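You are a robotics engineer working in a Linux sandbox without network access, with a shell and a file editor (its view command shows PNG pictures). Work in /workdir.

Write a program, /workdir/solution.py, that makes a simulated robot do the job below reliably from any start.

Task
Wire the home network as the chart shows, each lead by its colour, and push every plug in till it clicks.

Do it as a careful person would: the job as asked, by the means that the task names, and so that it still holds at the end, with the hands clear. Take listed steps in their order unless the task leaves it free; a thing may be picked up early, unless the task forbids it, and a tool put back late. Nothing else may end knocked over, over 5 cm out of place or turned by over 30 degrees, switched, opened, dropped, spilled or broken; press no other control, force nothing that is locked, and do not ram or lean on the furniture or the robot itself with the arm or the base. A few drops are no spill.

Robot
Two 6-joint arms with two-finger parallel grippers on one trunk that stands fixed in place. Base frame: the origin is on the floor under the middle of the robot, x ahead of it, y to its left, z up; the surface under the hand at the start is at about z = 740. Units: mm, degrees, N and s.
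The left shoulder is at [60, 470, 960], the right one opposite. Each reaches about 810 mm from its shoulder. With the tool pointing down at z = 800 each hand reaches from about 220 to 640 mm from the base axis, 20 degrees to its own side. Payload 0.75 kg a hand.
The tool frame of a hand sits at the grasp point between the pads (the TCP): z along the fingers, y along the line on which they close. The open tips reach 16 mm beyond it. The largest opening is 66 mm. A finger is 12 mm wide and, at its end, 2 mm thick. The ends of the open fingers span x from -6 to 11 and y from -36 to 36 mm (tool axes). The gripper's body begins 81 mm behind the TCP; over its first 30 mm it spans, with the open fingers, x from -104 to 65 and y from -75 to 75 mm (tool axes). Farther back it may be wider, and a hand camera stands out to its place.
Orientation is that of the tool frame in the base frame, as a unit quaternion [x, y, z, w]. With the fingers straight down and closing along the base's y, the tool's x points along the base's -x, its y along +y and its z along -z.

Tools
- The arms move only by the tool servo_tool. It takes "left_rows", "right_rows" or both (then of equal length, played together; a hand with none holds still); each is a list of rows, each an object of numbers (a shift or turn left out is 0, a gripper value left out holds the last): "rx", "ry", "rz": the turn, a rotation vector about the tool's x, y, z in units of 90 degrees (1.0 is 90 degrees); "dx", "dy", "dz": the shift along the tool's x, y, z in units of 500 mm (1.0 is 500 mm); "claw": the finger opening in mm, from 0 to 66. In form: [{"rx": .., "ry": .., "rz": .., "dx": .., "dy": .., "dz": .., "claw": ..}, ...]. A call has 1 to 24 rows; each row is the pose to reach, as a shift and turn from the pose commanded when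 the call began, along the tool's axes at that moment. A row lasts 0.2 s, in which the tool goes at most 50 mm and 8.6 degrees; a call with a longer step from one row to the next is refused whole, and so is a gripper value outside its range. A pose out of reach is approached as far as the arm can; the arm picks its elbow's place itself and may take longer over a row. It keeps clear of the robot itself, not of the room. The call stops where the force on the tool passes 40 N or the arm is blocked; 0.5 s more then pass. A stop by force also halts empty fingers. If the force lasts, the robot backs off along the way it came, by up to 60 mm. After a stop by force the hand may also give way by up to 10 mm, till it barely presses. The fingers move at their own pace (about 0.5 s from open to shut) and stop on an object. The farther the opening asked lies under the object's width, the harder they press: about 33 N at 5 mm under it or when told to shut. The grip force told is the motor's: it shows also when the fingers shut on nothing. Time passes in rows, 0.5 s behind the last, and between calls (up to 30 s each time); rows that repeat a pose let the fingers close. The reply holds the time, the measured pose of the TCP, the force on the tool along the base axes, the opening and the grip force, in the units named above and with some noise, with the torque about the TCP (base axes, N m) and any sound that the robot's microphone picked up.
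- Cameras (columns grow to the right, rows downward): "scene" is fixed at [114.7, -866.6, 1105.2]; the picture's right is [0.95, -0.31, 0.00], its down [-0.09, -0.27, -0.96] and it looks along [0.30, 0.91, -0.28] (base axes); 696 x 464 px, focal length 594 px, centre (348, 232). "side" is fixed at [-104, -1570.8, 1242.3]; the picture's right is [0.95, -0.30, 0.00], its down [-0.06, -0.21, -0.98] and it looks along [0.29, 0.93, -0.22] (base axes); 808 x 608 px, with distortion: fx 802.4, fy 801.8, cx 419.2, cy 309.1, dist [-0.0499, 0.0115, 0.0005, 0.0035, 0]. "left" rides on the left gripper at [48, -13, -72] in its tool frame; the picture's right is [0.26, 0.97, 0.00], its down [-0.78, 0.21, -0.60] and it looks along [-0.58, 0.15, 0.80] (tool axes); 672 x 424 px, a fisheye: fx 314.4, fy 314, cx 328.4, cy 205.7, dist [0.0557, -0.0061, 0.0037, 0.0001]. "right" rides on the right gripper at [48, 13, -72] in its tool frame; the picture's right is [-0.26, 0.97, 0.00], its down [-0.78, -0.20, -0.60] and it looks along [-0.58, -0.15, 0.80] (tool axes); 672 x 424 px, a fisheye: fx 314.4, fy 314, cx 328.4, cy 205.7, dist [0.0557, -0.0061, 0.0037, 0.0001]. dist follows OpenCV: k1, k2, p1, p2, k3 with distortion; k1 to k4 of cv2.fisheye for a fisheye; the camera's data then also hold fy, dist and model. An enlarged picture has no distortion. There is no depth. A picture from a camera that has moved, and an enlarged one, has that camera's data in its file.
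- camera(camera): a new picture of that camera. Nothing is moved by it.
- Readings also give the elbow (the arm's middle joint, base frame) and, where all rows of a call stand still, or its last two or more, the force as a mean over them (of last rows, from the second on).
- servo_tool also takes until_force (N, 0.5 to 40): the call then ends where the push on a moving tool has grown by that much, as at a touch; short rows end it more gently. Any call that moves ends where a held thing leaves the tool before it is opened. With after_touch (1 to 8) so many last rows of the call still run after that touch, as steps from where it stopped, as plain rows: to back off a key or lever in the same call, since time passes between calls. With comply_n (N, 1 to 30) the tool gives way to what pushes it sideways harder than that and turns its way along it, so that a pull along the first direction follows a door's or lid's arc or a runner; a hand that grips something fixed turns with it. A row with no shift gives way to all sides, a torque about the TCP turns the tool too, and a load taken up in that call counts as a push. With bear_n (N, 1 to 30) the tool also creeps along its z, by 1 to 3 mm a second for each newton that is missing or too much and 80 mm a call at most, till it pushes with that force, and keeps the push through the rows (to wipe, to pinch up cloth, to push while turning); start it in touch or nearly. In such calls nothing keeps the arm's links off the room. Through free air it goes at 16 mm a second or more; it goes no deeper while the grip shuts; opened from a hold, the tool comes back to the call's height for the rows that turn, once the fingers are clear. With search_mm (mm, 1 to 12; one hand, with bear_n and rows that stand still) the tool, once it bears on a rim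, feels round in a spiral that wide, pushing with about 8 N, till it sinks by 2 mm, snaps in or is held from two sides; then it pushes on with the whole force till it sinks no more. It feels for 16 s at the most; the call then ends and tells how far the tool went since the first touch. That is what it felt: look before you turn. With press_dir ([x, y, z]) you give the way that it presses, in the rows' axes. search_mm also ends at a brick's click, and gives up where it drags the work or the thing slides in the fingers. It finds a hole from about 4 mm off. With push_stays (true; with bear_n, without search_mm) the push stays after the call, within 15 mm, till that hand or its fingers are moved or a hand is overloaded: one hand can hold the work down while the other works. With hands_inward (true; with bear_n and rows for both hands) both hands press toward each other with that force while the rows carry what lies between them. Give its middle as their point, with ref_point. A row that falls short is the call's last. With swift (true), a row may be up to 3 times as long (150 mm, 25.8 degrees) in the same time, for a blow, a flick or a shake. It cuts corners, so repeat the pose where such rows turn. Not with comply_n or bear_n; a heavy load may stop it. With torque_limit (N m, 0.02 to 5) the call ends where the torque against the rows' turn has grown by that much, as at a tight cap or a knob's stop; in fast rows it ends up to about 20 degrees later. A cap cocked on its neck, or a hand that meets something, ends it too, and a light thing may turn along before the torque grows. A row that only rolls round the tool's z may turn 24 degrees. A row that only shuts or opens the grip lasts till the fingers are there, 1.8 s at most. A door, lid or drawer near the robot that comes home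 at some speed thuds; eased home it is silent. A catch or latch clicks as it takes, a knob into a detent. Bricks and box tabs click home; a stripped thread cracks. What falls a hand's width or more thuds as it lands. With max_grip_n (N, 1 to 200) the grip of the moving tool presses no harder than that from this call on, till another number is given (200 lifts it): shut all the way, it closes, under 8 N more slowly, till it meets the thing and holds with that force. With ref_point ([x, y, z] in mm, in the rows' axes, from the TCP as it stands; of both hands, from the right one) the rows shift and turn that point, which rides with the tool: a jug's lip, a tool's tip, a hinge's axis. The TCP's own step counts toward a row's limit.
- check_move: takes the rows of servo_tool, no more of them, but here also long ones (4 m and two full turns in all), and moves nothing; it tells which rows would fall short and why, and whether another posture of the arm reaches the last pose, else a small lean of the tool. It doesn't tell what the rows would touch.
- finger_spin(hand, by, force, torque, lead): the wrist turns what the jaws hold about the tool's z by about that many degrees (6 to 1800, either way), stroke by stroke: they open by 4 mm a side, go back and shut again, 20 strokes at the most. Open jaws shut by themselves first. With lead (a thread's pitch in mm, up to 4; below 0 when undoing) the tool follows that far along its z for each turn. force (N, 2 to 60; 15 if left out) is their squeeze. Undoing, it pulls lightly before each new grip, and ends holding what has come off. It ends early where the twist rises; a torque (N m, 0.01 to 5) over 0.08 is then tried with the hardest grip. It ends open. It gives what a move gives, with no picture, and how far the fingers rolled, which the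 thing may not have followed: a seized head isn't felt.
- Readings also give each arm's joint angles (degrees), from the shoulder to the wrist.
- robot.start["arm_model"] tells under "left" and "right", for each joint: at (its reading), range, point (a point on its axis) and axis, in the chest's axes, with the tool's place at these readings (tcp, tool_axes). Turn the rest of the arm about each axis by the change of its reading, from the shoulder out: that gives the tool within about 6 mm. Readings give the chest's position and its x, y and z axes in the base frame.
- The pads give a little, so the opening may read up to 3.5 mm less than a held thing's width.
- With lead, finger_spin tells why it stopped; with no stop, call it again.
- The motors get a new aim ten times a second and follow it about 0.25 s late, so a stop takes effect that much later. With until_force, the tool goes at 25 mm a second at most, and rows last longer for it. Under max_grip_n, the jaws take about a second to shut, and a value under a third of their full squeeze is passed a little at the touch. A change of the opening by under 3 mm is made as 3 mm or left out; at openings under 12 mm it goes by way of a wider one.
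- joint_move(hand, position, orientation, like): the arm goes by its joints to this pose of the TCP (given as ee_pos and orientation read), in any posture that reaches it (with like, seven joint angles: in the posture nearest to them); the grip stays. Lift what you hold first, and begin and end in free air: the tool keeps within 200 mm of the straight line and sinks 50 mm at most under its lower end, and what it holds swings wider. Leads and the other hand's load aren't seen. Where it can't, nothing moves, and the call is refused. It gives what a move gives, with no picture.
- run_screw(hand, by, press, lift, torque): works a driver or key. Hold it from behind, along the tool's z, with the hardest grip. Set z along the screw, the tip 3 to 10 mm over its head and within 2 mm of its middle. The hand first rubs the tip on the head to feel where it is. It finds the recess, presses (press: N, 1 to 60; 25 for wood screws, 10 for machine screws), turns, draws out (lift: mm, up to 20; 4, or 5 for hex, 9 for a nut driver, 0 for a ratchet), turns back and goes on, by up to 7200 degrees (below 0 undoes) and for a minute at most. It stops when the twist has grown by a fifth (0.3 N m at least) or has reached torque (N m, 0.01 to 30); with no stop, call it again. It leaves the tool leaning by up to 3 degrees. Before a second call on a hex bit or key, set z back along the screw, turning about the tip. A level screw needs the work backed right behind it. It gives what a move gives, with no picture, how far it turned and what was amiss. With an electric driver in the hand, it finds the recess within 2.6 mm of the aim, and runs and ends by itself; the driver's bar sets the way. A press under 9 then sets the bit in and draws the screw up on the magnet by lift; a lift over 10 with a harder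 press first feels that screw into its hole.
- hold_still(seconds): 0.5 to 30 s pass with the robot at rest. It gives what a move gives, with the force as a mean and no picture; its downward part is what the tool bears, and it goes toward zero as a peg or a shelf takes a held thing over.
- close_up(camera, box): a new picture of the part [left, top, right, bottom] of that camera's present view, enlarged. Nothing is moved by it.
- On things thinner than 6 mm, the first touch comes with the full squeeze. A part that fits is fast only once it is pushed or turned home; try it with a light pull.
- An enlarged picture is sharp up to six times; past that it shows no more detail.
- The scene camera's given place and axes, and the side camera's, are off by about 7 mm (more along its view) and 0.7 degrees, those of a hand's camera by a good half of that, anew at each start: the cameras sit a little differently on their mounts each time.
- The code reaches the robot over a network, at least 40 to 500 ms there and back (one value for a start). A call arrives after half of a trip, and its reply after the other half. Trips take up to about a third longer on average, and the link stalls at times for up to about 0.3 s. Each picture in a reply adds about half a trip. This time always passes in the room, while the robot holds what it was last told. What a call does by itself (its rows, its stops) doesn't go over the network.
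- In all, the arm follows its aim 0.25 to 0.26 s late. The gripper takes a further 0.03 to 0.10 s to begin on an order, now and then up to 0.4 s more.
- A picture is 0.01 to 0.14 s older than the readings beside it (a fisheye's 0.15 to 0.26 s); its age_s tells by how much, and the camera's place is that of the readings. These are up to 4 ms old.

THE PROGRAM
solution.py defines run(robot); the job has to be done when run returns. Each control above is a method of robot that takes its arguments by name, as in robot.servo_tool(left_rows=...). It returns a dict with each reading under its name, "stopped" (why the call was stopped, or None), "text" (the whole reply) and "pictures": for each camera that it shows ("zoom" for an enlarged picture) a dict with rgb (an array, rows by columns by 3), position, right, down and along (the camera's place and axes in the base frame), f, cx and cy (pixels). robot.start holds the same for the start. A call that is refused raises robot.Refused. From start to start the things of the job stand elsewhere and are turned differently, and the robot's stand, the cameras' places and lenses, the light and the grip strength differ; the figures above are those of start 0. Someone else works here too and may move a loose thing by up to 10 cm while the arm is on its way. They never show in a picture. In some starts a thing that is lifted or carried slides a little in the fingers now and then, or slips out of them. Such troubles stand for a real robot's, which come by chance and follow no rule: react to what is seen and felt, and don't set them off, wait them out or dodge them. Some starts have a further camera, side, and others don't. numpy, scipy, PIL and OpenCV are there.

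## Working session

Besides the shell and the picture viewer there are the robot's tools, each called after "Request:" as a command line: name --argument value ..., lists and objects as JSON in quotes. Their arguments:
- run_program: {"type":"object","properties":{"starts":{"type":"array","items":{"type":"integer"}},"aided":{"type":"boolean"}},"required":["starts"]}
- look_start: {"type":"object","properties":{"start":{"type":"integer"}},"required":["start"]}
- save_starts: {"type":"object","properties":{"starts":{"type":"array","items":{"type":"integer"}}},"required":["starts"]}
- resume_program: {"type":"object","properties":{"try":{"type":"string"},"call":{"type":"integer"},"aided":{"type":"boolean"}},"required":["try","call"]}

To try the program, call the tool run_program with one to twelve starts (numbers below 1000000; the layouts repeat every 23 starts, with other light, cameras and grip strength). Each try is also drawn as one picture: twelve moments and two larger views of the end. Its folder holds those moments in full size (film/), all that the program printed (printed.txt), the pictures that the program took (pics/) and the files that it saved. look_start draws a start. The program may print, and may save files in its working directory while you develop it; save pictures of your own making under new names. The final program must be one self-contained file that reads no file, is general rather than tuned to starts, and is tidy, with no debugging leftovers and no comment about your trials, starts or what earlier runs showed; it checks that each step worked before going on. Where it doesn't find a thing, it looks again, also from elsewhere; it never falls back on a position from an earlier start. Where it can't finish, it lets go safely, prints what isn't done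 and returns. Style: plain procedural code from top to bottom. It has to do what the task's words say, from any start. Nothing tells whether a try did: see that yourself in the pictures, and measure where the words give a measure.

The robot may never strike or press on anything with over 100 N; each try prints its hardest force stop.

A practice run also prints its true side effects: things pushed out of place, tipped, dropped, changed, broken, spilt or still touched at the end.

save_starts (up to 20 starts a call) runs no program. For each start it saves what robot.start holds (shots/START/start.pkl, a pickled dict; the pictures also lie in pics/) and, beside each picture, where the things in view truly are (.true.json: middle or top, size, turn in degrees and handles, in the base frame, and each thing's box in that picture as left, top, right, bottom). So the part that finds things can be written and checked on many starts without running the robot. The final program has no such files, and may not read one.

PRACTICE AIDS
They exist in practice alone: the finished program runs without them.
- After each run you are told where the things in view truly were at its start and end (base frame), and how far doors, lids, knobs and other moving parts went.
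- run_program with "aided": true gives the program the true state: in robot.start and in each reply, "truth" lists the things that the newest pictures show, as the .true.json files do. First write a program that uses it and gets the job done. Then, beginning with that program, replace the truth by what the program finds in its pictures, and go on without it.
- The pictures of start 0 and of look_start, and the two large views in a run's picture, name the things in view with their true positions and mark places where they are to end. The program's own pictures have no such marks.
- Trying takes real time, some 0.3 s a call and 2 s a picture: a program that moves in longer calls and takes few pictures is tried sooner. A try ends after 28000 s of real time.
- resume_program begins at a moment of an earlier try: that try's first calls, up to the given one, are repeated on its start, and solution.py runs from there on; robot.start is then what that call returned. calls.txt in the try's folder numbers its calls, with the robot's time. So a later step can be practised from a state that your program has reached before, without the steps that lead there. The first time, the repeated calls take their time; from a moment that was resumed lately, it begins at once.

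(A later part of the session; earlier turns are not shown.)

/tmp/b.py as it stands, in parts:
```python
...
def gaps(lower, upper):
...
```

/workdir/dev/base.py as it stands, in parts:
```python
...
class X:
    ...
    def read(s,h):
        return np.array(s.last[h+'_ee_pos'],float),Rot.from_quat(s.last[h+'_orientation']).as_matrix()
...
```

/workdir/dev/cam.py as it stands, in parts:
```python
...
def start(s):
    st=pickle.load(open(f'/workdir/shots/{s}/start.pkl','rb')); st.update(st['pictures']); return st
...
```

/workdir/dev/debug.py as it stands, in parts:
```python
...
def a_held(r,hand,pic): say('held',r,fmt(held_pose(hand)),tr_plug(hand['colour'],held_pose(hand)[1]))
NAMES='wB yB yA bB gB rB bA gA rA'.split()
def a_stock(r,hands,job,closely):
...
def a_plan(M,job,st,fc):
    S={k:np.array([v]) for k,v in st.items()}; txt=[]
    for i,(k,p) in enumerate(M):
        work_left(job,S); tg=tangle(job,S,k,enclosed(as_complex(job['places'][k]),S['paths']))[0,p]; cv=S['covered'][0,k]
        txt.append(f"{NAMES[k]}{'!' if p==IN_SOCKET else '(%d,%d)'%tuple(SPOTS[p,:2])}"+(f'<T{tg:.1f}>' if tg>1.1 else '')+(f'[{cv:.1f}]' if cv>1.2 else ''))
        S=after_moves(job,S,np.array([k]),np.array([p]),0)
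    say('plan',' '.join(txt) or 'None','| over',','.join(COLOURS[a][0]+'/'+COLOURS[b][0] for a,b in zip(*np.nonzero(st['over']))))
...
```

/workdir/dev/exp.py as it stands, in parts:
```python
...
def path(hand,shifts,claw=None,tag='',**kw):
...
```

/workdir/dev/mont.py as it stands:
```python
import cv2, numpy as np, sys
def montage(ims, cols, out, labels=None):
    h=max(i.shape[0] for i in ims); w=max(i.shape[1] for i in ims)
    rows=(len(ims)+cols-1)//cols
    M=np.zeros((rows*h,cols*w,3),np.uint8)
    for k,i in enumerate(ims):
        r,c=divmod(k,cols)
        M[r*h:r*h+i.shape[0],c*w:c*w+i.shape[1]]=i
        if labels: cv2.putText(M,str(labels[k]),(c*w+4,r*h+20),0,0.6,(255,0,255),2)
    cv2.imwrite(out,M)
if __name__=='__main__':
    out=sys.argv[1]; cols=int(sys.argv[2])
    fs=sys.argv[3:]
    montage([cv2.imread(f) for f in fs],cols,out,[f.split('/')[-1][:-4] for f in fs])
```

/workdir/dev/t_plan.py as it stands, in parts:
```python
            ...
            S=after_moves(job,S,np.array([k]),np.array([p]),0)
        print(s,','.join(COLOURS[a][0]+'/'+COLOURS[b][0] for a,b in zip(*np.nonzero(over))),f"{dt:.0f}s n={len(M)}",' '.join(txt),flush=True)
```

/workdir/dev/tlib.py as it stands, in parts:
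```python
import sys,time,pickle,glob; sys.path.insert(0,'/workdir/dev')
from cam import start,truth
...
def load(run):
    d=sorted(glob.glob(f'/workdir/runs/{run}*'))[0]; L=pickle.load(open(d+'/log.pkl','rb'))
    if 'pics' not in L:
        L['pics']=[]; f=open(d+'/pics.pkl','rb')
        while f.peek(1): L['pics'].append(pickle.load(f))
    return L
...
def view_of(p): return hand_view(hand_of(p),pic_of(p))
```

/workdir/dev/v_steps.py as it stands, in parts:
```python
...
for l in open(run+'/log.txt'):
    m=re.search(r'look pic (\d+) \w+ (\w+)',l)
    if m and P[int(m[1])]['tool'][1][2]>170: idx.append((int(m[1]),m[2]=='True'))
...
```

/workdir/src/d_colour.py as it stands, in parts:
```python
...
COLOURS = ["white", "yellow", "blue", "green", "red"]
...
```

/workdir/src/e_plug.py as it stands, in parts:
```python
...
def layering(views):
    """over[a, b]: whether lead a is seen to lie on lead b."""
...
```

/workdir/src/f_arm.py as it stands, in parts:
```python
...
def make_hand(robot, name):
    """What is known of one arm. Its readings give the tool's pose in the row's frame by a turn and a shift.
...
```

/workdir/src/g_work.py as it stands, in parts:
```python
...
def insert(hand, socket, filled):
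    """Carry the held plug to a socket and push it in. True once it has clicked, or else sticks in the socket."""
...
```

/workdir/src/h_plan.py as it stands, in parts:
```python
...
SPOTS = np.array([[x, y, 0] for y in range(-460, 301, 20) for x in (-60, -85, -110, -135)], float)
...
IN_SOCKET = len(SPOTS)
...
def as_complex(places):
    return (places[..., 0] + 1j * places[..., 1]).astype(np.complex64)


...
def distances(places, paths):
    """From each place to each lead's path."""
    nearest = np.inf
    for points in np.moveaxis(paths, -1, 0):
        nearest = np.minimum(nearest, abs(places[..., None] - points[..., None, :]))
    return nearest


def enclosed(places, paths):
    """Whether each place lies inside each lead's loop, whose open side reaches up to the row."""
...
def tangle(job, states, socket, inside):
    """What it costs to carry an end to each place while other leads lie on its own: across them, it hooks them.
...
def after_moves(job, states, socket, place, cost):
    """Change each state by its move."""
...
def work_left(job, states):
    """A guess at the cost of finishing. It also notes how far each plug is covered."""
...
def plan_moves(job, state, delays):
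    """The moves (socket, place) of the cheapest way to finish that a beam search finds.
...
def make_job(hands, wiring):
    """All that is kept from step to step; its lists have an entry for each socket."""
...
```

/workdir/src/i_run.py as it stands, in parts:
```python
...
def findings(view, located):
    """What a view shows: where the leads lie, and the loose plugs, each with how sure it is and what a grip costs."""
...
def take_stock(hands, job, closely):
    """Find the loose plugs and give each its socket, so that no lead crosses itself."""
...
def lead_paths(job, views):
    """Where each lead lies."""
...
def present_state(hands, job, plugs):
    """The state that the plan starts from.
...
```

View /workdir/viz/b.png

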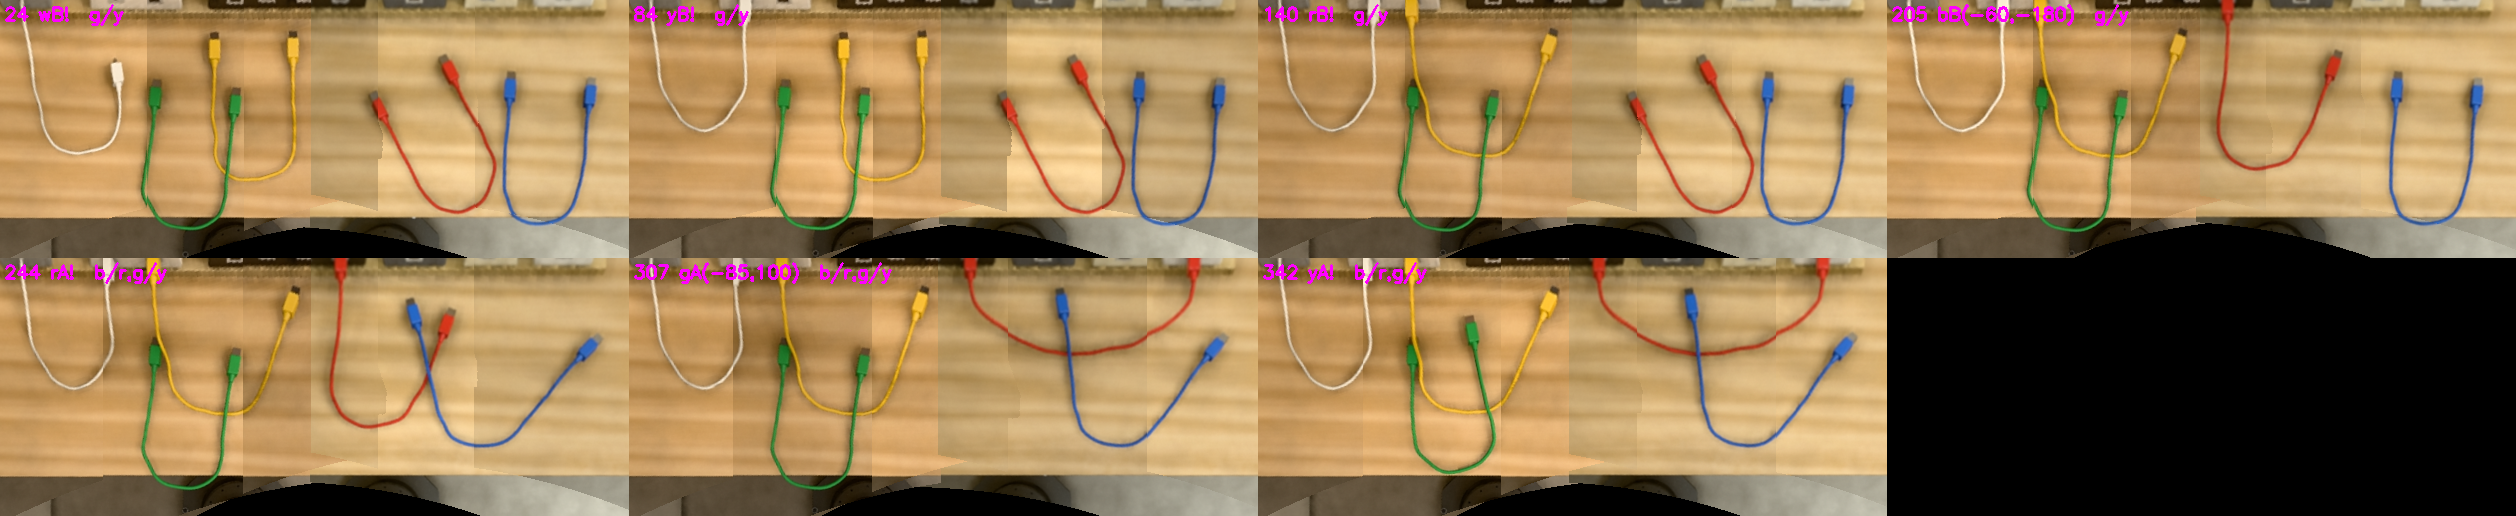

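View /workdir/viz/a.png

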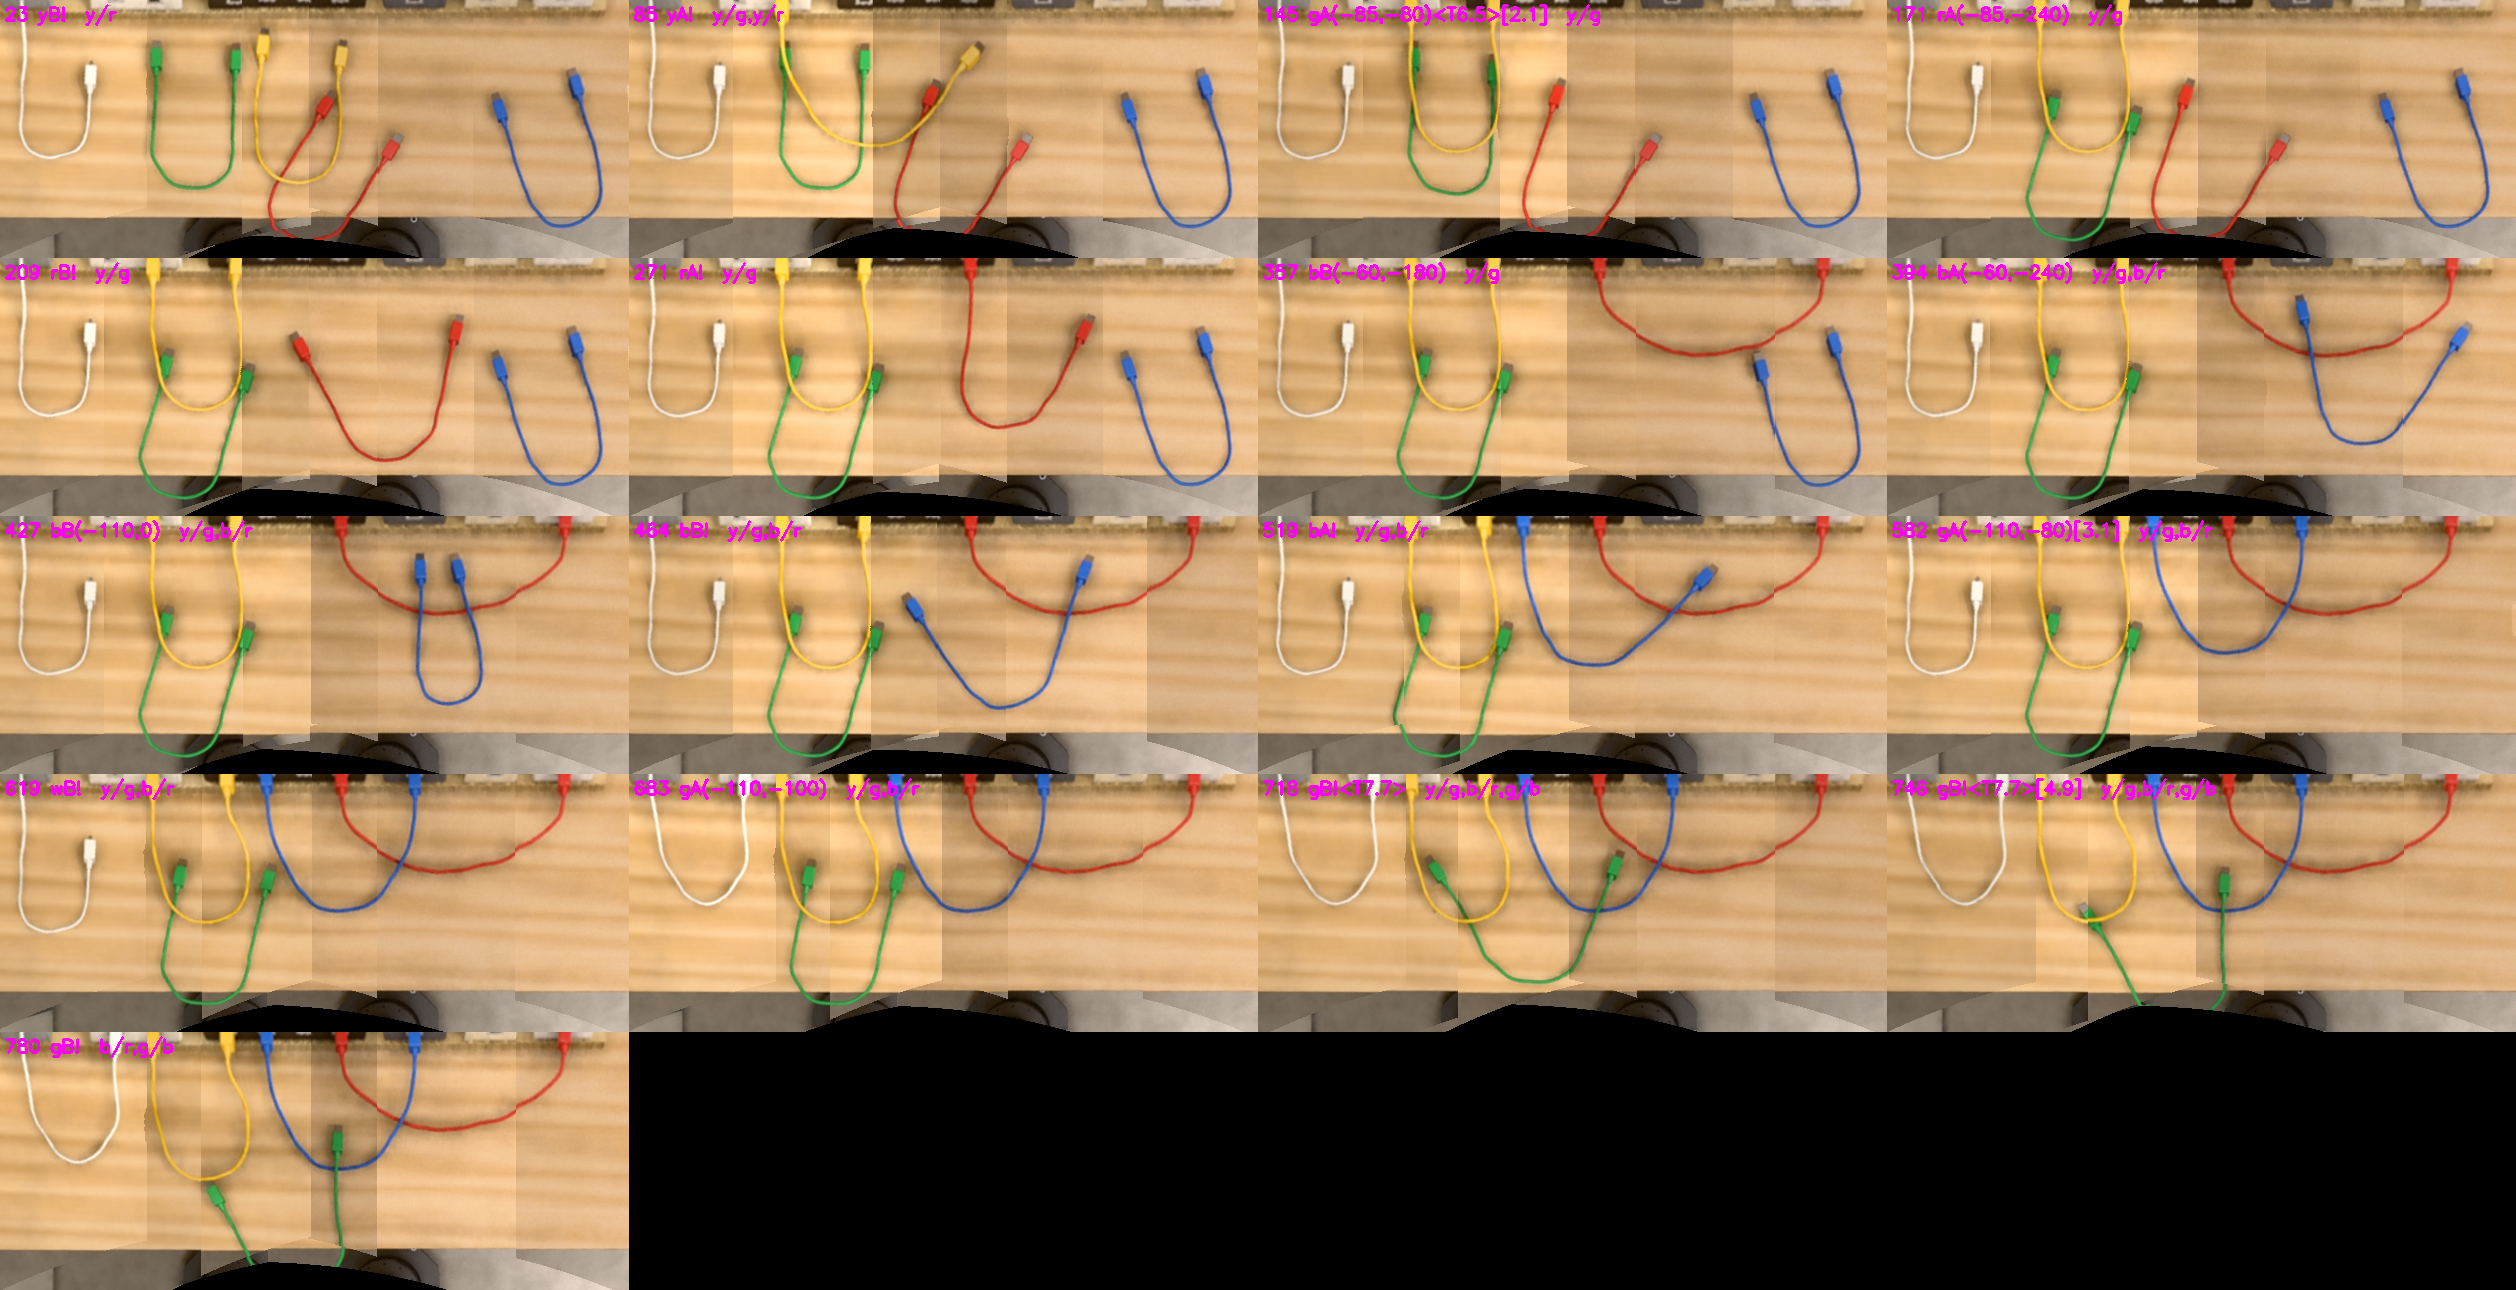

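```bash
cd /workdir && cat > dev/t_carry.py <<'EOF'
import re,glob,sys,numpy as np
np.set_printoptions(precision=1,suppress=True,linewidth=220)
def vec(s): return np.array([float(x) for x in s.split()])
ALL=[]
for f in [f for a in sys.argv[1:] for f in sorted(glob.glob(f'/workdir/runs/{a}*/log.txt'))]:
    L=open(f).read().split('\n'); carry=False; gaps={'l':[],'r':[]}; big=[]
    for i,l in enumerate(L):
        if '< close_on True' in l:
            carry=True; m=re.search(r'\[(\d+)\] \. (\w) .*gap (\S+)',L[i+1])
            if m: gaps[m[2]].append((float(m[3]),m[1]))
        if '> enter' in l or '> unload' in l or '> push_home' in l: carry=False
        m=re.search(r'\[(\d+)\] \. \w d .* nose .* F \[([^\]]*)\]',l)
        if m and carry:
            F=np.linalg.norm(vec(m[2])); ALL.append(F)
            if F>8.5: big.append(f'{m[1]}:{F:.0f}')
    out=[]
    for h,g in gaps.items():
        if g:
            med=np.median([a for a,_ in g]); out.append(f"{h} {med:.1f} min {min(g)[0]} "+' '.join(f'{a}@{n}' for a,n in g if a>med+0.15))
    print(f.split('/')[-2],' | '.join(out),'  F',' '.join(big))
print(len(ALL),np.percentile(ALL,[50,90,97,99]))
EOF
python3 dev/t_carry.py 027 028
```

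```text
027_start15 l 13.9 min 13.9  | r 13.9 min 13.9    F 42:14 371:13
027_start17 l 13.9 min 13.9  | r 13.9 min 13.9    F 100:10
027_start18 l 13.8 min 13.8  | r 13.8 min 13.8 14.1@645   F 
027_start21 l 13.9 min 13.9  | r 13.9 min 13.9    F 44:10 45:9
027_start22 l 13.9 min 13.9  | r 13.9 min 13.9    F 
027_start28 l 13.9 min 13.9  | r 13.9 min 13.9    F 
027_start30 l 13.9 min 13.9  | r 13.9 min 13.9    F 41:11
027_start31 l 14.0 min 13.8  | r 14.0 min 13.8    F 504:9
027_start32 l 13.9 min 13.9  | r 13.9 min 3.9 19.7@500   F 914:10 917:31 918:14 919:10 920:16 921:17 964:19
028_start100    F 
028_start101 l 13.8 min 13.8 14.1@557 | r 13.8 min 13.8    F 
028_start102 l 13.9 min 13.9  | r 13.9 min 13.9    F 
028_start103    F 
028_start92 l 13.7 min 13.7 14.0@102 14.3@673 14.0@841 14.0@1007 | r 13.7 min 13.7 14.0@263 14.0@1113   F 460:9 675:10 677:18 678:21
028_start93 l 13.8 min 13.8  | r 13.8 min 13.8    F 
028_start94 l 13.8 min 13.8 14.0@483 15.4@595 | r 13.8 min 13.8 14.0@185   F 
028_start95 l 14.0 min 14.0  | r 14.0 min 14.0    F 275:9
028_start96 l 13.9 min 13.9  | r 13.9 min 13.9    F 
028_start97    F 
028_start98 l 13.8 min 13.8  | r 13.8 min 13.8 14.0@663 15.7@771   F 773:14 774:19 775:23
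028_start99 l 14.0 min 14.0  | r 14.0 min 14.0    F 42:10 183:9 280:10
1896 [3.2 5.1 6.7 9.5]
```

```bash
cd /workdir && cat > dev/t_plan2.py <<'EOF'
"""Replay the planning of logged steps: t_plan2.py RUN[:call] ..; env P patches the source (a=>b@@c=>d)."""
import sys,re,os; sys.path.insert(0,'/workdir/dev')
from tlib import *
import tlib
src=''.join(open(f).read() for f in sorted(glob.glob('/workdir/src/[hi]_*.py')))
for pair in filter(None,os.environ.get('P','').split('@@')):
    a,b=pair.split('=>'); assert a in src,a; src=src.replace(a,b)
exec(src,tlib.__dict__); T=tlib
NAMES='wB yB yA bB gB rB bA gA rA'.split()
class R_: pass
r=R_(); r.start=start(0)
hands=[make_hand(r,'right'),make_hand(r,'left')]
wiring=dict(white=[0],yellow=[1,2],blue=[3,6],green=[4,7],red=[5,8])
for arg in sys.argv[1:]:
    run,call=(arg+':0').split(':')[:2]; cache=f'/tmp/step_{run}_{call}.pkl'
    if not os.path.exists(cache):
        P=load(run)['pics']; idx=[]
        for l in open(glob.glob(f'/workdir/runs/{run}*')[0]+'/log.txt'):
            m=re.search(r'look pic (\d+) \w+ (\w+)',l)
            if m and P[int(m[1])]['tool'][1][2]>170: idx.append((int(m[1]),m[2]=='True'))
            m=re.search(r'\[(\d+)\] stock False filled (\[.*?\])',l)
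            if m and int(m[1])>=int(call): filled=eval(m[2]); break
        views=[findings(view_of(P[i]),ok) for i,ok in idx[-6:]]
        fix={P[i]['cam']:(P[i]['tool'][0]@P[i]['read'][0].T,P[i]['tool'][1]-P[i]['read'][1]) for i,ok in idx[-6:] if ok}
        pickle.dump((views,filled,fix),open(cache,'wb')); del P
    views,filled,fix=pickle.load(open(cache,'rb'))
    for h in hands: h['turn'],h['shift']=fix[h['name']]
    job=T.make_job(hands,wiring); job['filled']=filled; T.survey=lambda *a:views; T.park=lambda h:0
    plugs,_=T.take_stock(hands,job,False)
    job['paths'],job['over']=T.lead_paths(job,views),layering(views); st=T.present_state(hands,job,plugs)
    M=T.plan_moves(job,st,[0 if k in plugs else np.inf for k in range(9)])
    S={k:np.array([v]) for k,v in st.items()}; txt=[]
    for k,p in M:
        T.work_left(job,S); tg=T.tangle(job,S,k,T.enclosed(as_complex(job['places'][k]),S['paths']))[0,p]
        ap=T.distances(as_complex(S['ends']),S['paths'])[0,k]; ap[job['lead'][k]]=99
        txt.append(f"{NAMES[k]}{'!' if p==IN_SOCKET else '(%d,%d)'%tuple(SPOTS[p,:2])}"+(f'<T{tg:.1f}>' if tg>1.1 else '')+(f"[{COLOURS[ap.argmin()][0]}{ap.min():.0f}]" if ap.min()<28 else ''))
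        S=T.after_moves(job,S,np.array([k]),np.array([p]),0)
    print(run[4:],call,','.join(COLOURS[a][0]+'/'+COLOURS[b][0] for a,b in zip(*np.nonzero(st['over']))),f'n={len(M)}',' '.join(txt),flush=True)
EOF
A="028_start92 028_start93 028_start94 028_start95 028_start96 028_start98 028_start99 028_start101 028_start102"; B="027_start15 027_start17 027_start18 027_start21 027_start22 027_start28 027_start31 027_start32"
python3 dev/t_plan2.py $A > /tmp/pa.txt 2>&1 & python3 dev/t_plan2.py $B > /tmp/pb.txt 2>&1; wait; cat /tmp/pa.txt /tmp/pb.txt
```

```text
start92 0 g/y n=13 wB! yB! rB! bB(-85,-180) rA! bA(-60,-240) bB(-135,-20)[r28] gA(-110,-80) yA! bB! gB![y11] bA! gA!
start93 0 y/g n=13 wB! yB! yA! rB! rA! gA(-110,-80)[y19] gB(-110,20)<T1.7>[y6] gB! gA! bB(-60,-180) bA(-60,-240) bB! bA!
start94 0 y/r n=14 yB! yA! rA(-85,-140) rB! rA! bB(-60,-180)[r27] bA(-60,-240) bB(-110,0) bA! bB! gA(-110,-80)[y5] gB!<T2.9>[y2] gA! wB!
start95 0 r/b n=17 yB(-85,140) gA(-85,20) yA! rA! rB(-60,-300) bB(-110,-60) gB(-110,180) rB! wB! bA! gA(-135,20) bB(-85,20) bB! gA(-110,-80)[b24] gB! yB! gA!
start96 0  n=14 gB(-135,120) yB![g28] yA(-85,140) rB! bB(-85,-160) bA(-85,-220) bB! bA! rA! gA(-60,-140) gB! yA! gA! wB!
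start98 0  n=15 yB! gA(-85,-20) yA! gA(-110,20) rB! bB(-110,-140) bA! bB(-110,-40) rA! gB(-85,120) gA(-60,-140) bB! gB! gA! wB!
start99 0 r/y n=16 rA(-60,-240)[y25] wB! rB(-60,-140) rA! yB! rB(-60,-220) yA(-60,100) bB(-85,-40) rB! bA![r17] bB! gA(-110,-80) yA(-85,-40) gB![y17] yA![g17] gA!
start101 0 y/g,b/r n=13 wB! yB! yA(-85,120) bB(-85,-80) bA! rA! gA(-110,-220) bB(-110,0) gB! gA! yA! rB! bB!
start102 0 y/g,b/r n=13 wB! yB! bB(-85,-100) bA! yA(-110,120) gA(-85,-140) bB(-110,20) rA! gB! gA! rB![b7] bB! yA!
start15 0 r/y n=15 wB! rA(-85,-240) rB(-85,-160) yB! yA(-110,120) rB! bB(-60,-120) bA! bB(-110,20) bB! rA! gA(-110,-80) yA! gB!<T2.9> gA!
start17 0 r/b n=14 yB! yA(-85,-20) rB! rA! gA(-85,40) yA! bB(-110,-60) bA! gB(-85,120) wB! gA(-60,-140) bB! gB! gA!
start18 0 g/y n=12 gA(-85,-80) wB! gB! yB! yA!<T2.9> gA! rB! bB(-85,-140) bA(-85,-200) bB! bA! rA!<T2.2>[g5]
start21 0 y/g n=16 wB! yB! gB(-110,60) rA(-110,-300) yA(-85,120) rB! gA(-85,-180) gB! gA! bB(-85,-160) bA(-60,-220) bB(-110,20) bB! bA! rA! yA!
start22 0 y/g n=14 wB! yB! yA(-85,80) rB! bB(-85,-120) yA(-85,120) rA! bA! gA(-60,-140) bB(-110,20)[r10] gB! gA! bB! yA!
start28 0  n=16 yA(-110,-40) rB! bB(-85,-120) yB! gA(-85,20) yA! bA(-110,-300) bA! gA(-135,20) bB! rA! gB(-110,120) gA(-60,-140)[b24] gB! wB! gA!
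start31 0 y/r,g/y n=16 wB! gB(-85,120) yB(-110,80) gA(-110,-120) yA(-85,20) gB! yB! yA! bB(-60,-100) bA(-110,-200) bB! rB![g22] bA(-60,-120) rA! gA![b15] bA!
start32 0 y/g,b/r n=13 wB! yB! yA(-85,120) bB(-85,-80) bA! rA! gA(-110,-220) bB(-110,0) gB! gA! rB! yA! bB!
```

```bash
cd /workdir && ls && wc -l src/*.py solution.py && cat build.sh && cat src/h_plan.py
```

```text
__pycache__
build.sh
dev
pics
runs
shots
solution.py
src
start0
viz
   139 src/a_geom.py
    61 src/b_finger.py
   186 src/c_row.py
    22 src/d_colour.py
   194 src/e_plug.py
   283 src/f_arm.py
   361 src/g_work.py
   244 src/h_plan.py
   309 src/i_run.py
  1801 solution.py
  3600 total
#!/bin/sh
cd /workdir
python3 - "$1" <<'PY'
import glob,sys
s='\n\n\n'.join(open(f).read().strip('\n') for f in sorted(glob.glob('src/[a-z]_*.py')))+'\n'
if sys.argv[1]!='final': s+=open('dev/debug.py').read()
open('solution.py','w').write(s)
PY
python3 -m py_compile solution.py
# The plan is made on a table of lead ends: row k holds x, y and heading of the plug that belongs in socket k, and
# the last row the white lead's fixed end. over[a, b] tells whether lead a lies on lead b. An end is moved to one of
# the SPOTS or, as the place after the last spot, into its socket. The search handles many states at once.
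CORD_LENGTH = 363.0
HOMES = np.array([[-BODY_FRONT, y, 0] for y in SOCKETS[:, 1]] + [[-BOOT_END - 5, 360, 0]])
SPOTS = np.array([[x, y, 0] for y in range(-460, 301, 20) for x in (-60, -85, -110, -135)], float)
SPOTS_PER_BAND = 12
HEADINGS = np.arange(-60, 61, 15)
IN_SOCKET = len(SPOTS)
TABLE_EDGE = 240.0
MOVE_COST, HOOK_COST = 1.5, 6.0
BEAM = 500


def pose_at(end):
    return turn(Z * end[2]), np.r_[end[:2], BODY_HALF]


def as_complex(places):
    return (places[..., 0] + 1j * places[..., 1]).astype(np.complex64)


def lead_path(end, other):
    """About where a lead with these two ends lies."""
    plugs = np.stack([end, other], -2)
    back = -np.exp(1j * np.radians(plugs[..., 2]))
    boot = as_complex(plugs) - BOOT_END * back
    handle = boot + 0.573 * np.sqrt(np.maximum(CORD_LENGTH ** 2 - abs(np.diff(boot)) ** 2, 0)) * back
    t = np.linspace(0, 1, 22)
    cord = boot @ [(1 - t) ** 3, t ** 3] + handle @ [3 * t * (1 - t) ** 2, 3 * t * t * (1 - t)]
    return np.concatenate([as_complex(plugs)[..., :1], cord, as_complex(plugs)[..., 1:]], -1).astype(np.complex64)


def traced(path, points):
    """A lead's path, bent onto the points of the table where the lead is seen."""
    if len(points) < 20:
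        return path
    orders = np.arange(1, 6)
    bends = np.pad(np.sin(np.pi * np.linspace(0, 1, len(path) - 2)[:, None] * orders), ((1, 1), (0, 0)))
    shares = np.r_[np.full(len(points), len(path) / len(points)), np.ones(len(path))]
    bent = path
    for reach in np.geomspace(200, 20, 16):
        apart = abs(points[:, None] - bent)
        rows, targets = np.r_[apart.argmin(1), np.arange(len(path))], np.r_[points, points[apart.argmin(0)]]
        weighted = bends[rows].T * shares / (1 + (abs(targets - bent[rows]) / reach) ** 2)
        bent = path + bends @ np.linalg.solve(weighted @ bends[rows] + np.diag(orders ** 4) * (reach / 300) ** 2,
                                              weighted @ (targets - path[rows]))
    return bent.astype(np.complex64)


def distances(places, paths):
    """From each place to each lead's path."""
    nearest = np.inf
    for points in np.moveaxis(paths, -1, 0):
        nearest = np.minimum(nearest, abs(places[..., None] - points[..., None, :]))
    return nearest


def enclosed(places, paths):
    """Whether each place lies inside each lead's loop, whose open side reaches up to the row."""
    x, y, points = places.real[..., None], places.imag[..., None], np.moveaxis(paths, -1, 0)[..., None, :]
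    inside = False
        inside ^= ((a.imag > y) != (b.imag > y)) & ((a.real + b.real) / 2 < x)
    return inside


def clutter(apart, lead):
    """What it costs to grip a plug of a lead, at these distances from all leads."""
    own = np.arange(len(COLOURS)) == np.asarray(lead)[..., None]
    return 3 * np.exp(-(np.where(own, np.inf, apart).min(-1) / 26) ** 2)


def misfit(job, socket, place, other):
    """What it costs that an end at place comes too near to crossing its lead's other end, or too far from it."""
    d = as_complex(place - other)
    excess = [(65 - d.imag * job["side"][socket]) / 20, (abs(d) - 250) / 35, (abs(d.real) - 100) / 25]
    return (np.maximum(excess, 0) ** 2).sum(0)


def natural_heading(job, socket, place, other):
    """How a loose end at place is turned outward by its cord."""
    d, side = as_complex(place - other), job["side"][socket]
    return np.clip(0.23 * (abs(d) - 120) - 0.5 * np.degrees(np.arctan2(d.real, abs(d.imag))), -15, 60) * side


def tangle(job, states, socket, inside):
    """What it costs to carry an end to each place while other leads lie on its own: across them, it hooks them.

    inside tells for each state, place and lead whether the place is enclosed by the lead.
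    """
    own, y = job["lead"][socket], states["ends"][:, None, :, 1]
    crossed = inside != enclosed(as_complex(states["ends"][:, socket, None]), states["paths"])
    passed = (job["places"][socket, :, 1, None] - y) * (y - y[..., socket, None]) > 0
    return (((0.5 + HOOK_COST * crossed) * states["over"][:, None, :, own]).sum(2)
            + 0.2 * HOOK_COST * (passed & states["over"][:, None, job["lead"], own]).sum(2))


def pick(states, rows):
    return {key: value[rows] for key, value in states.items()}


def after_moves(job, states, socket, place, cost):
    """Change each state by its move."""
    rows, other, own = np.arange(len(socket)), job["mate"][socket], job["lead"][socket]
    ends, over = states["ends"], states["over"]
    ends[rows, socket] = job["places"][socket, place]
    states["place"][rows, socket], states["weight"][rows, socket], states["askew"][rows, socket] = place, 1, 0
    for a, b in ((socket, other), (other, socket)):
        loose = states["place"][rows, a] != IN_SOCKET
        ends[rows, a, 2] = natural_heading(job, a, ends[rows, a], ends[rows, b]) * loose
        states["reach"][rows, a] = job["lift"][a, states["place"][rows, a], states["place"][rows, b]]
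    states["paths"][rows, own] = path = lead_path(ends[rows, socket], ends[rows, other])
    apart = distances(path, states["paths"]).min(1)
    apart[rows, own] = np.inf
    over[rows, :, own] &= apart < 28
    over[rows, own] = over[rows, own] & (apart < 28) | (apart < 16) & ~over[rows, :, own]
    return dict(states, cost=states["cost"] + cost, moves=np.hstack([states["moves"], np.c_[socket, place]]))


def work_left(job, states):
    """A guess at the cost of finishing. It also notes how far each plug is covered."""
    mate, lead, ends, paths = job["mate"], job["lead"], as_complex(states["ends"]), states["paths"]
    loose = states["place"] != IN_SOCKET
    states["covered"] = clutter(distances(ends, paths), lead) * states["weight"]
    crossed = enclosed(ends, paths) != enclosed(as_complex(HOMES), paths[..., [0, 12, -1]])
    movable = np.stack([loose[:, lead == k].any(1) for k in range(len(COLOURS))], 1)[:, None]
    in_way = (crossed * states["over"][:, :, lead].swapaxes(1, 2) * np.where(movable, 1.3, 1.3 * HOOK_COST)).sum(2)
    alone = (states["reach"] + job["finishing"][np.arange(len(mate)), states["place"][:, mate]]).min(2)
    alone = np.minimum(alone, alone[:, mate]) / (1 + loose[:, mate])
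    return np.where(loose, alone + 0.7 * states["covered"] + in_way, 0).sum(1)


def moves_to_try(job, states, delays):
    """Each loose end into its socket, or onto the best spot in each band of the table: state, socket, place, cost."""
    apart, moves = distances(as_complex(SPOTS), states["paths"]), []
    inside = enclosed(as_complex(np.vstack([SPOTS, HOMES])), states["paths"])
    for k, places in enumerate(job["places"][:-1]):
        end, other = states["ends"][:, k, None], states["ends"][:, job["mate"][k], None]
        other_place = states["place"][:, job["mate"][k]]
        cost = (states["reach"][:, k, None] + job["lay"][k]).min(2) + states["covered"][:, k, None] + delays[k]
        cost[:, :-1] += clutter(apart, job["lead"][k]) + job["visits"][k]
        cost[:, -1] += states["askew"][:, k]
        wrong = misfit(job, k, places, other)
        wrong[other_place == IN_SOCKET, -1] = 0
        lies_well = states["askew"][:, k] + states["reach"][:, k].min(1) < 1
        needless = (abs(as_complex(places - end)) < 35) & lies_well[:, None]
        hooks = tangle(job, states, k, inside[:, np.r_[:IN_SOCKET, IN_SOCKET + k]])
        cost += MOVE_COST + wrong + hooks + 3 * needless
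        cost[states["place"][:, k] == IN_SOCKET] = np.inf
        merit = cost + job["left"][k][:, other_place].T
        best = merit[:, :-1].reshape(len(cost), -1, SPOTS_PER_BAND).argmin(2) + np.arange(0, IN_SOCKET, SPOTS_PER_BAND)
        best = np.c_[best, np.full(len(cost), IN_SOCKET)]
        merit = np.take_along_axis(merit - np.minimum(hooks, hooks[:, -1:]), best, 1)
        rows, bands = np.nonzero(merit < np.minimum(merit.min(1, keepdims=True) + 3.5, 60))
        moves.append((rows, np.full(len(rows), k), best[rows, bands], cost[rows, best[rows, bands]]))
    return [np.concatenate(column) for column in zip(*moves)]


def plan_moves(job, state, delays):
    """The moves (socket, place) of the cheapest way to finish that a beam search finds.

    delays holds for each socket what it costs in addition to move its plug first.
    """
    beam = {key: np.array([value]) for key, value in state.items()}
    work_left(job, beam)
    best_cost, best_moves = np.inf, []
    for depth in range(24):
        rows, socket, place, cost = moves_to_try(job, beam, np.zeros(len(delays)) if depth else delays)
        if not len(rows):
            break
        states = after_moves(job, pick(beam, rows), socket, place, cost)
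        left = work_left(job, states)
        order = np.argsort(states["cost"] + left)
        done = order[left[order] == 0]
        if len(done) and states["cost"][done[0]] < best_cost:
            best_cost, best_moves = states["cost"][done[0]], states["moves"][done[0]]
        elif depth == 0:
            best_moves = states["moves"][order[0]]
        order = order[(states["cost"] + left)[order] < best_cost]
        kinds = np.c_[states["place"] // 10, states["over"].reshape(len(rows), -1)].astype(np.uint8)[order]
        if not len(order):
            break
        beam = pick(states, order[np.sort(np.unique(kinds, axis=0, return_index=True)[1])[:BEAM]])
    return np.reshape(best_moves, (-1, 2)).astype(int)


def reach_cost(hand, plug_pose, pitch, backward=False):
    tool = chain(level(plug_pose), grip_pose(BEST_GRIP, pitch, backward))
    return strain(hand, tool) + 0.3 * strain(hand, hover_pose(tool))


def socket_cost(hand, socket, pitch):
    return 1.5 * strain(hand, chain(seated(socket), grip_pose(BEST_GRIP, pitch))) + abs(pitch - 25) / 60


def reach_costs(hands):
    """For each of the HEADINGS, each spot and each hand, how awkward it is to grip a plug there."""
    costs = np.array([[[min(reach_cost(hand, pose_at(spot + yaw * Z), pitch) for pitch in PITCHES) for hand in hands]
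                       for spot in SPOTS] for yaw in HEADINGS])
    costs = np.minimum(costs, costs[len(HEADINGS) // 2] + 8)
    return gaussian_filter1d(np.minimum(costs, 99), 0.6, axis=0, mode="nearest")


def add_lead_costs(job, hands):
    """Work out what it costs to lift an end, to lay it, and to finish its lead were that alone on the table.

    lift: by an end, its place, the other end's place and the hand. lay: by an end, its place and the hand.
    left: by an end, its place and the other's place. finishing: by the gripped end, the other's place and the hand.
    """
    places, costs, count = job["places"], reach_costs(hands), IN_SOCKET + 1
    job["lift"] = lift = np.full((len(HOMES), count, count, 2), np.inf)
    job["lay"] = lay = np.zeros((len(HOMES), count, 2))
    job["left"] = left = np.zeros((len(HOMES), count, count))
    job["finishing"] = finishing = np.full((len(HOMES), count, 2), 30.0)
    overhang = np.maximum(0, TABLE_EDGE + 170 + hands[0]["shift"][0] - SPOTS[:, :1])
    for k in range(len(SOCKETS)):
        yaw = natural_heading(job, k, SPOTS[:, None], places[job["mate"][k]])
        lift[k, :-1] = costs[abs(yaw[..., None] - HEADINGS).argmin(2), np.arange(IN_SOCKET)[:, None]]
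        lay[k, :-1] = costs[len(HEADINGS) // 2 + job["side"][k]] + overhang / 100 + 0.15 * (SPOTS[:, :1] > -80)
        lay[k, -1] = [socket_cost(hand, k, seat_pitch(hand, k)) for hand in hands]
    for k in list(range(len(SOCKETS))) * 5:
        other = job["mate"][k]
        left[k] = np.minimum(lift[k] + finishing[k], (lift[other] + finishing[other]).swapaxes(0, 1)).min(2)
        total = left[k] + misfit(job, k, places[k][:, None], places[other])
        left[k, -1, -1] = total[-1, -1] = 0
        finishing[k] = np.minimum(MOVE_COST + (total[..., None] + lay[k][:, None]).min(0), 30)


def make_job(hands, wiring):
    """All that is kept from step to step; its lists have an entry for each socket."""
    count = len(SOCKETS)
    mate, lead = np.zeros(len(HOMES), int), np.zeros(len(HOMES), int)
    for number, colour in enumerate(COLOURS):
        pair = (wiring[colour] + [count])[:2]
        mate[pair], lead[pair] = pair[::-1], number
    job = {"wiring": wiring, "mate": mate, "lead": lead, "side": np.sign(HOMES[:, 1] - HOMES[mate, 1]).astype(int),
           "places": np.array([np.vstack([SPOTS, home]) for home in HOMES]), "ends": HOMES.copy(), "filled": [],
           "visits": np.zeros((count, len(SPOTS))), "failures": [0] * count, "misses": [0] * count,
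           "snags": [0] * count, "drags": [0] * count, "doubtful": [False] * count}
    add_lead_costs(job, hands)
    return job
```

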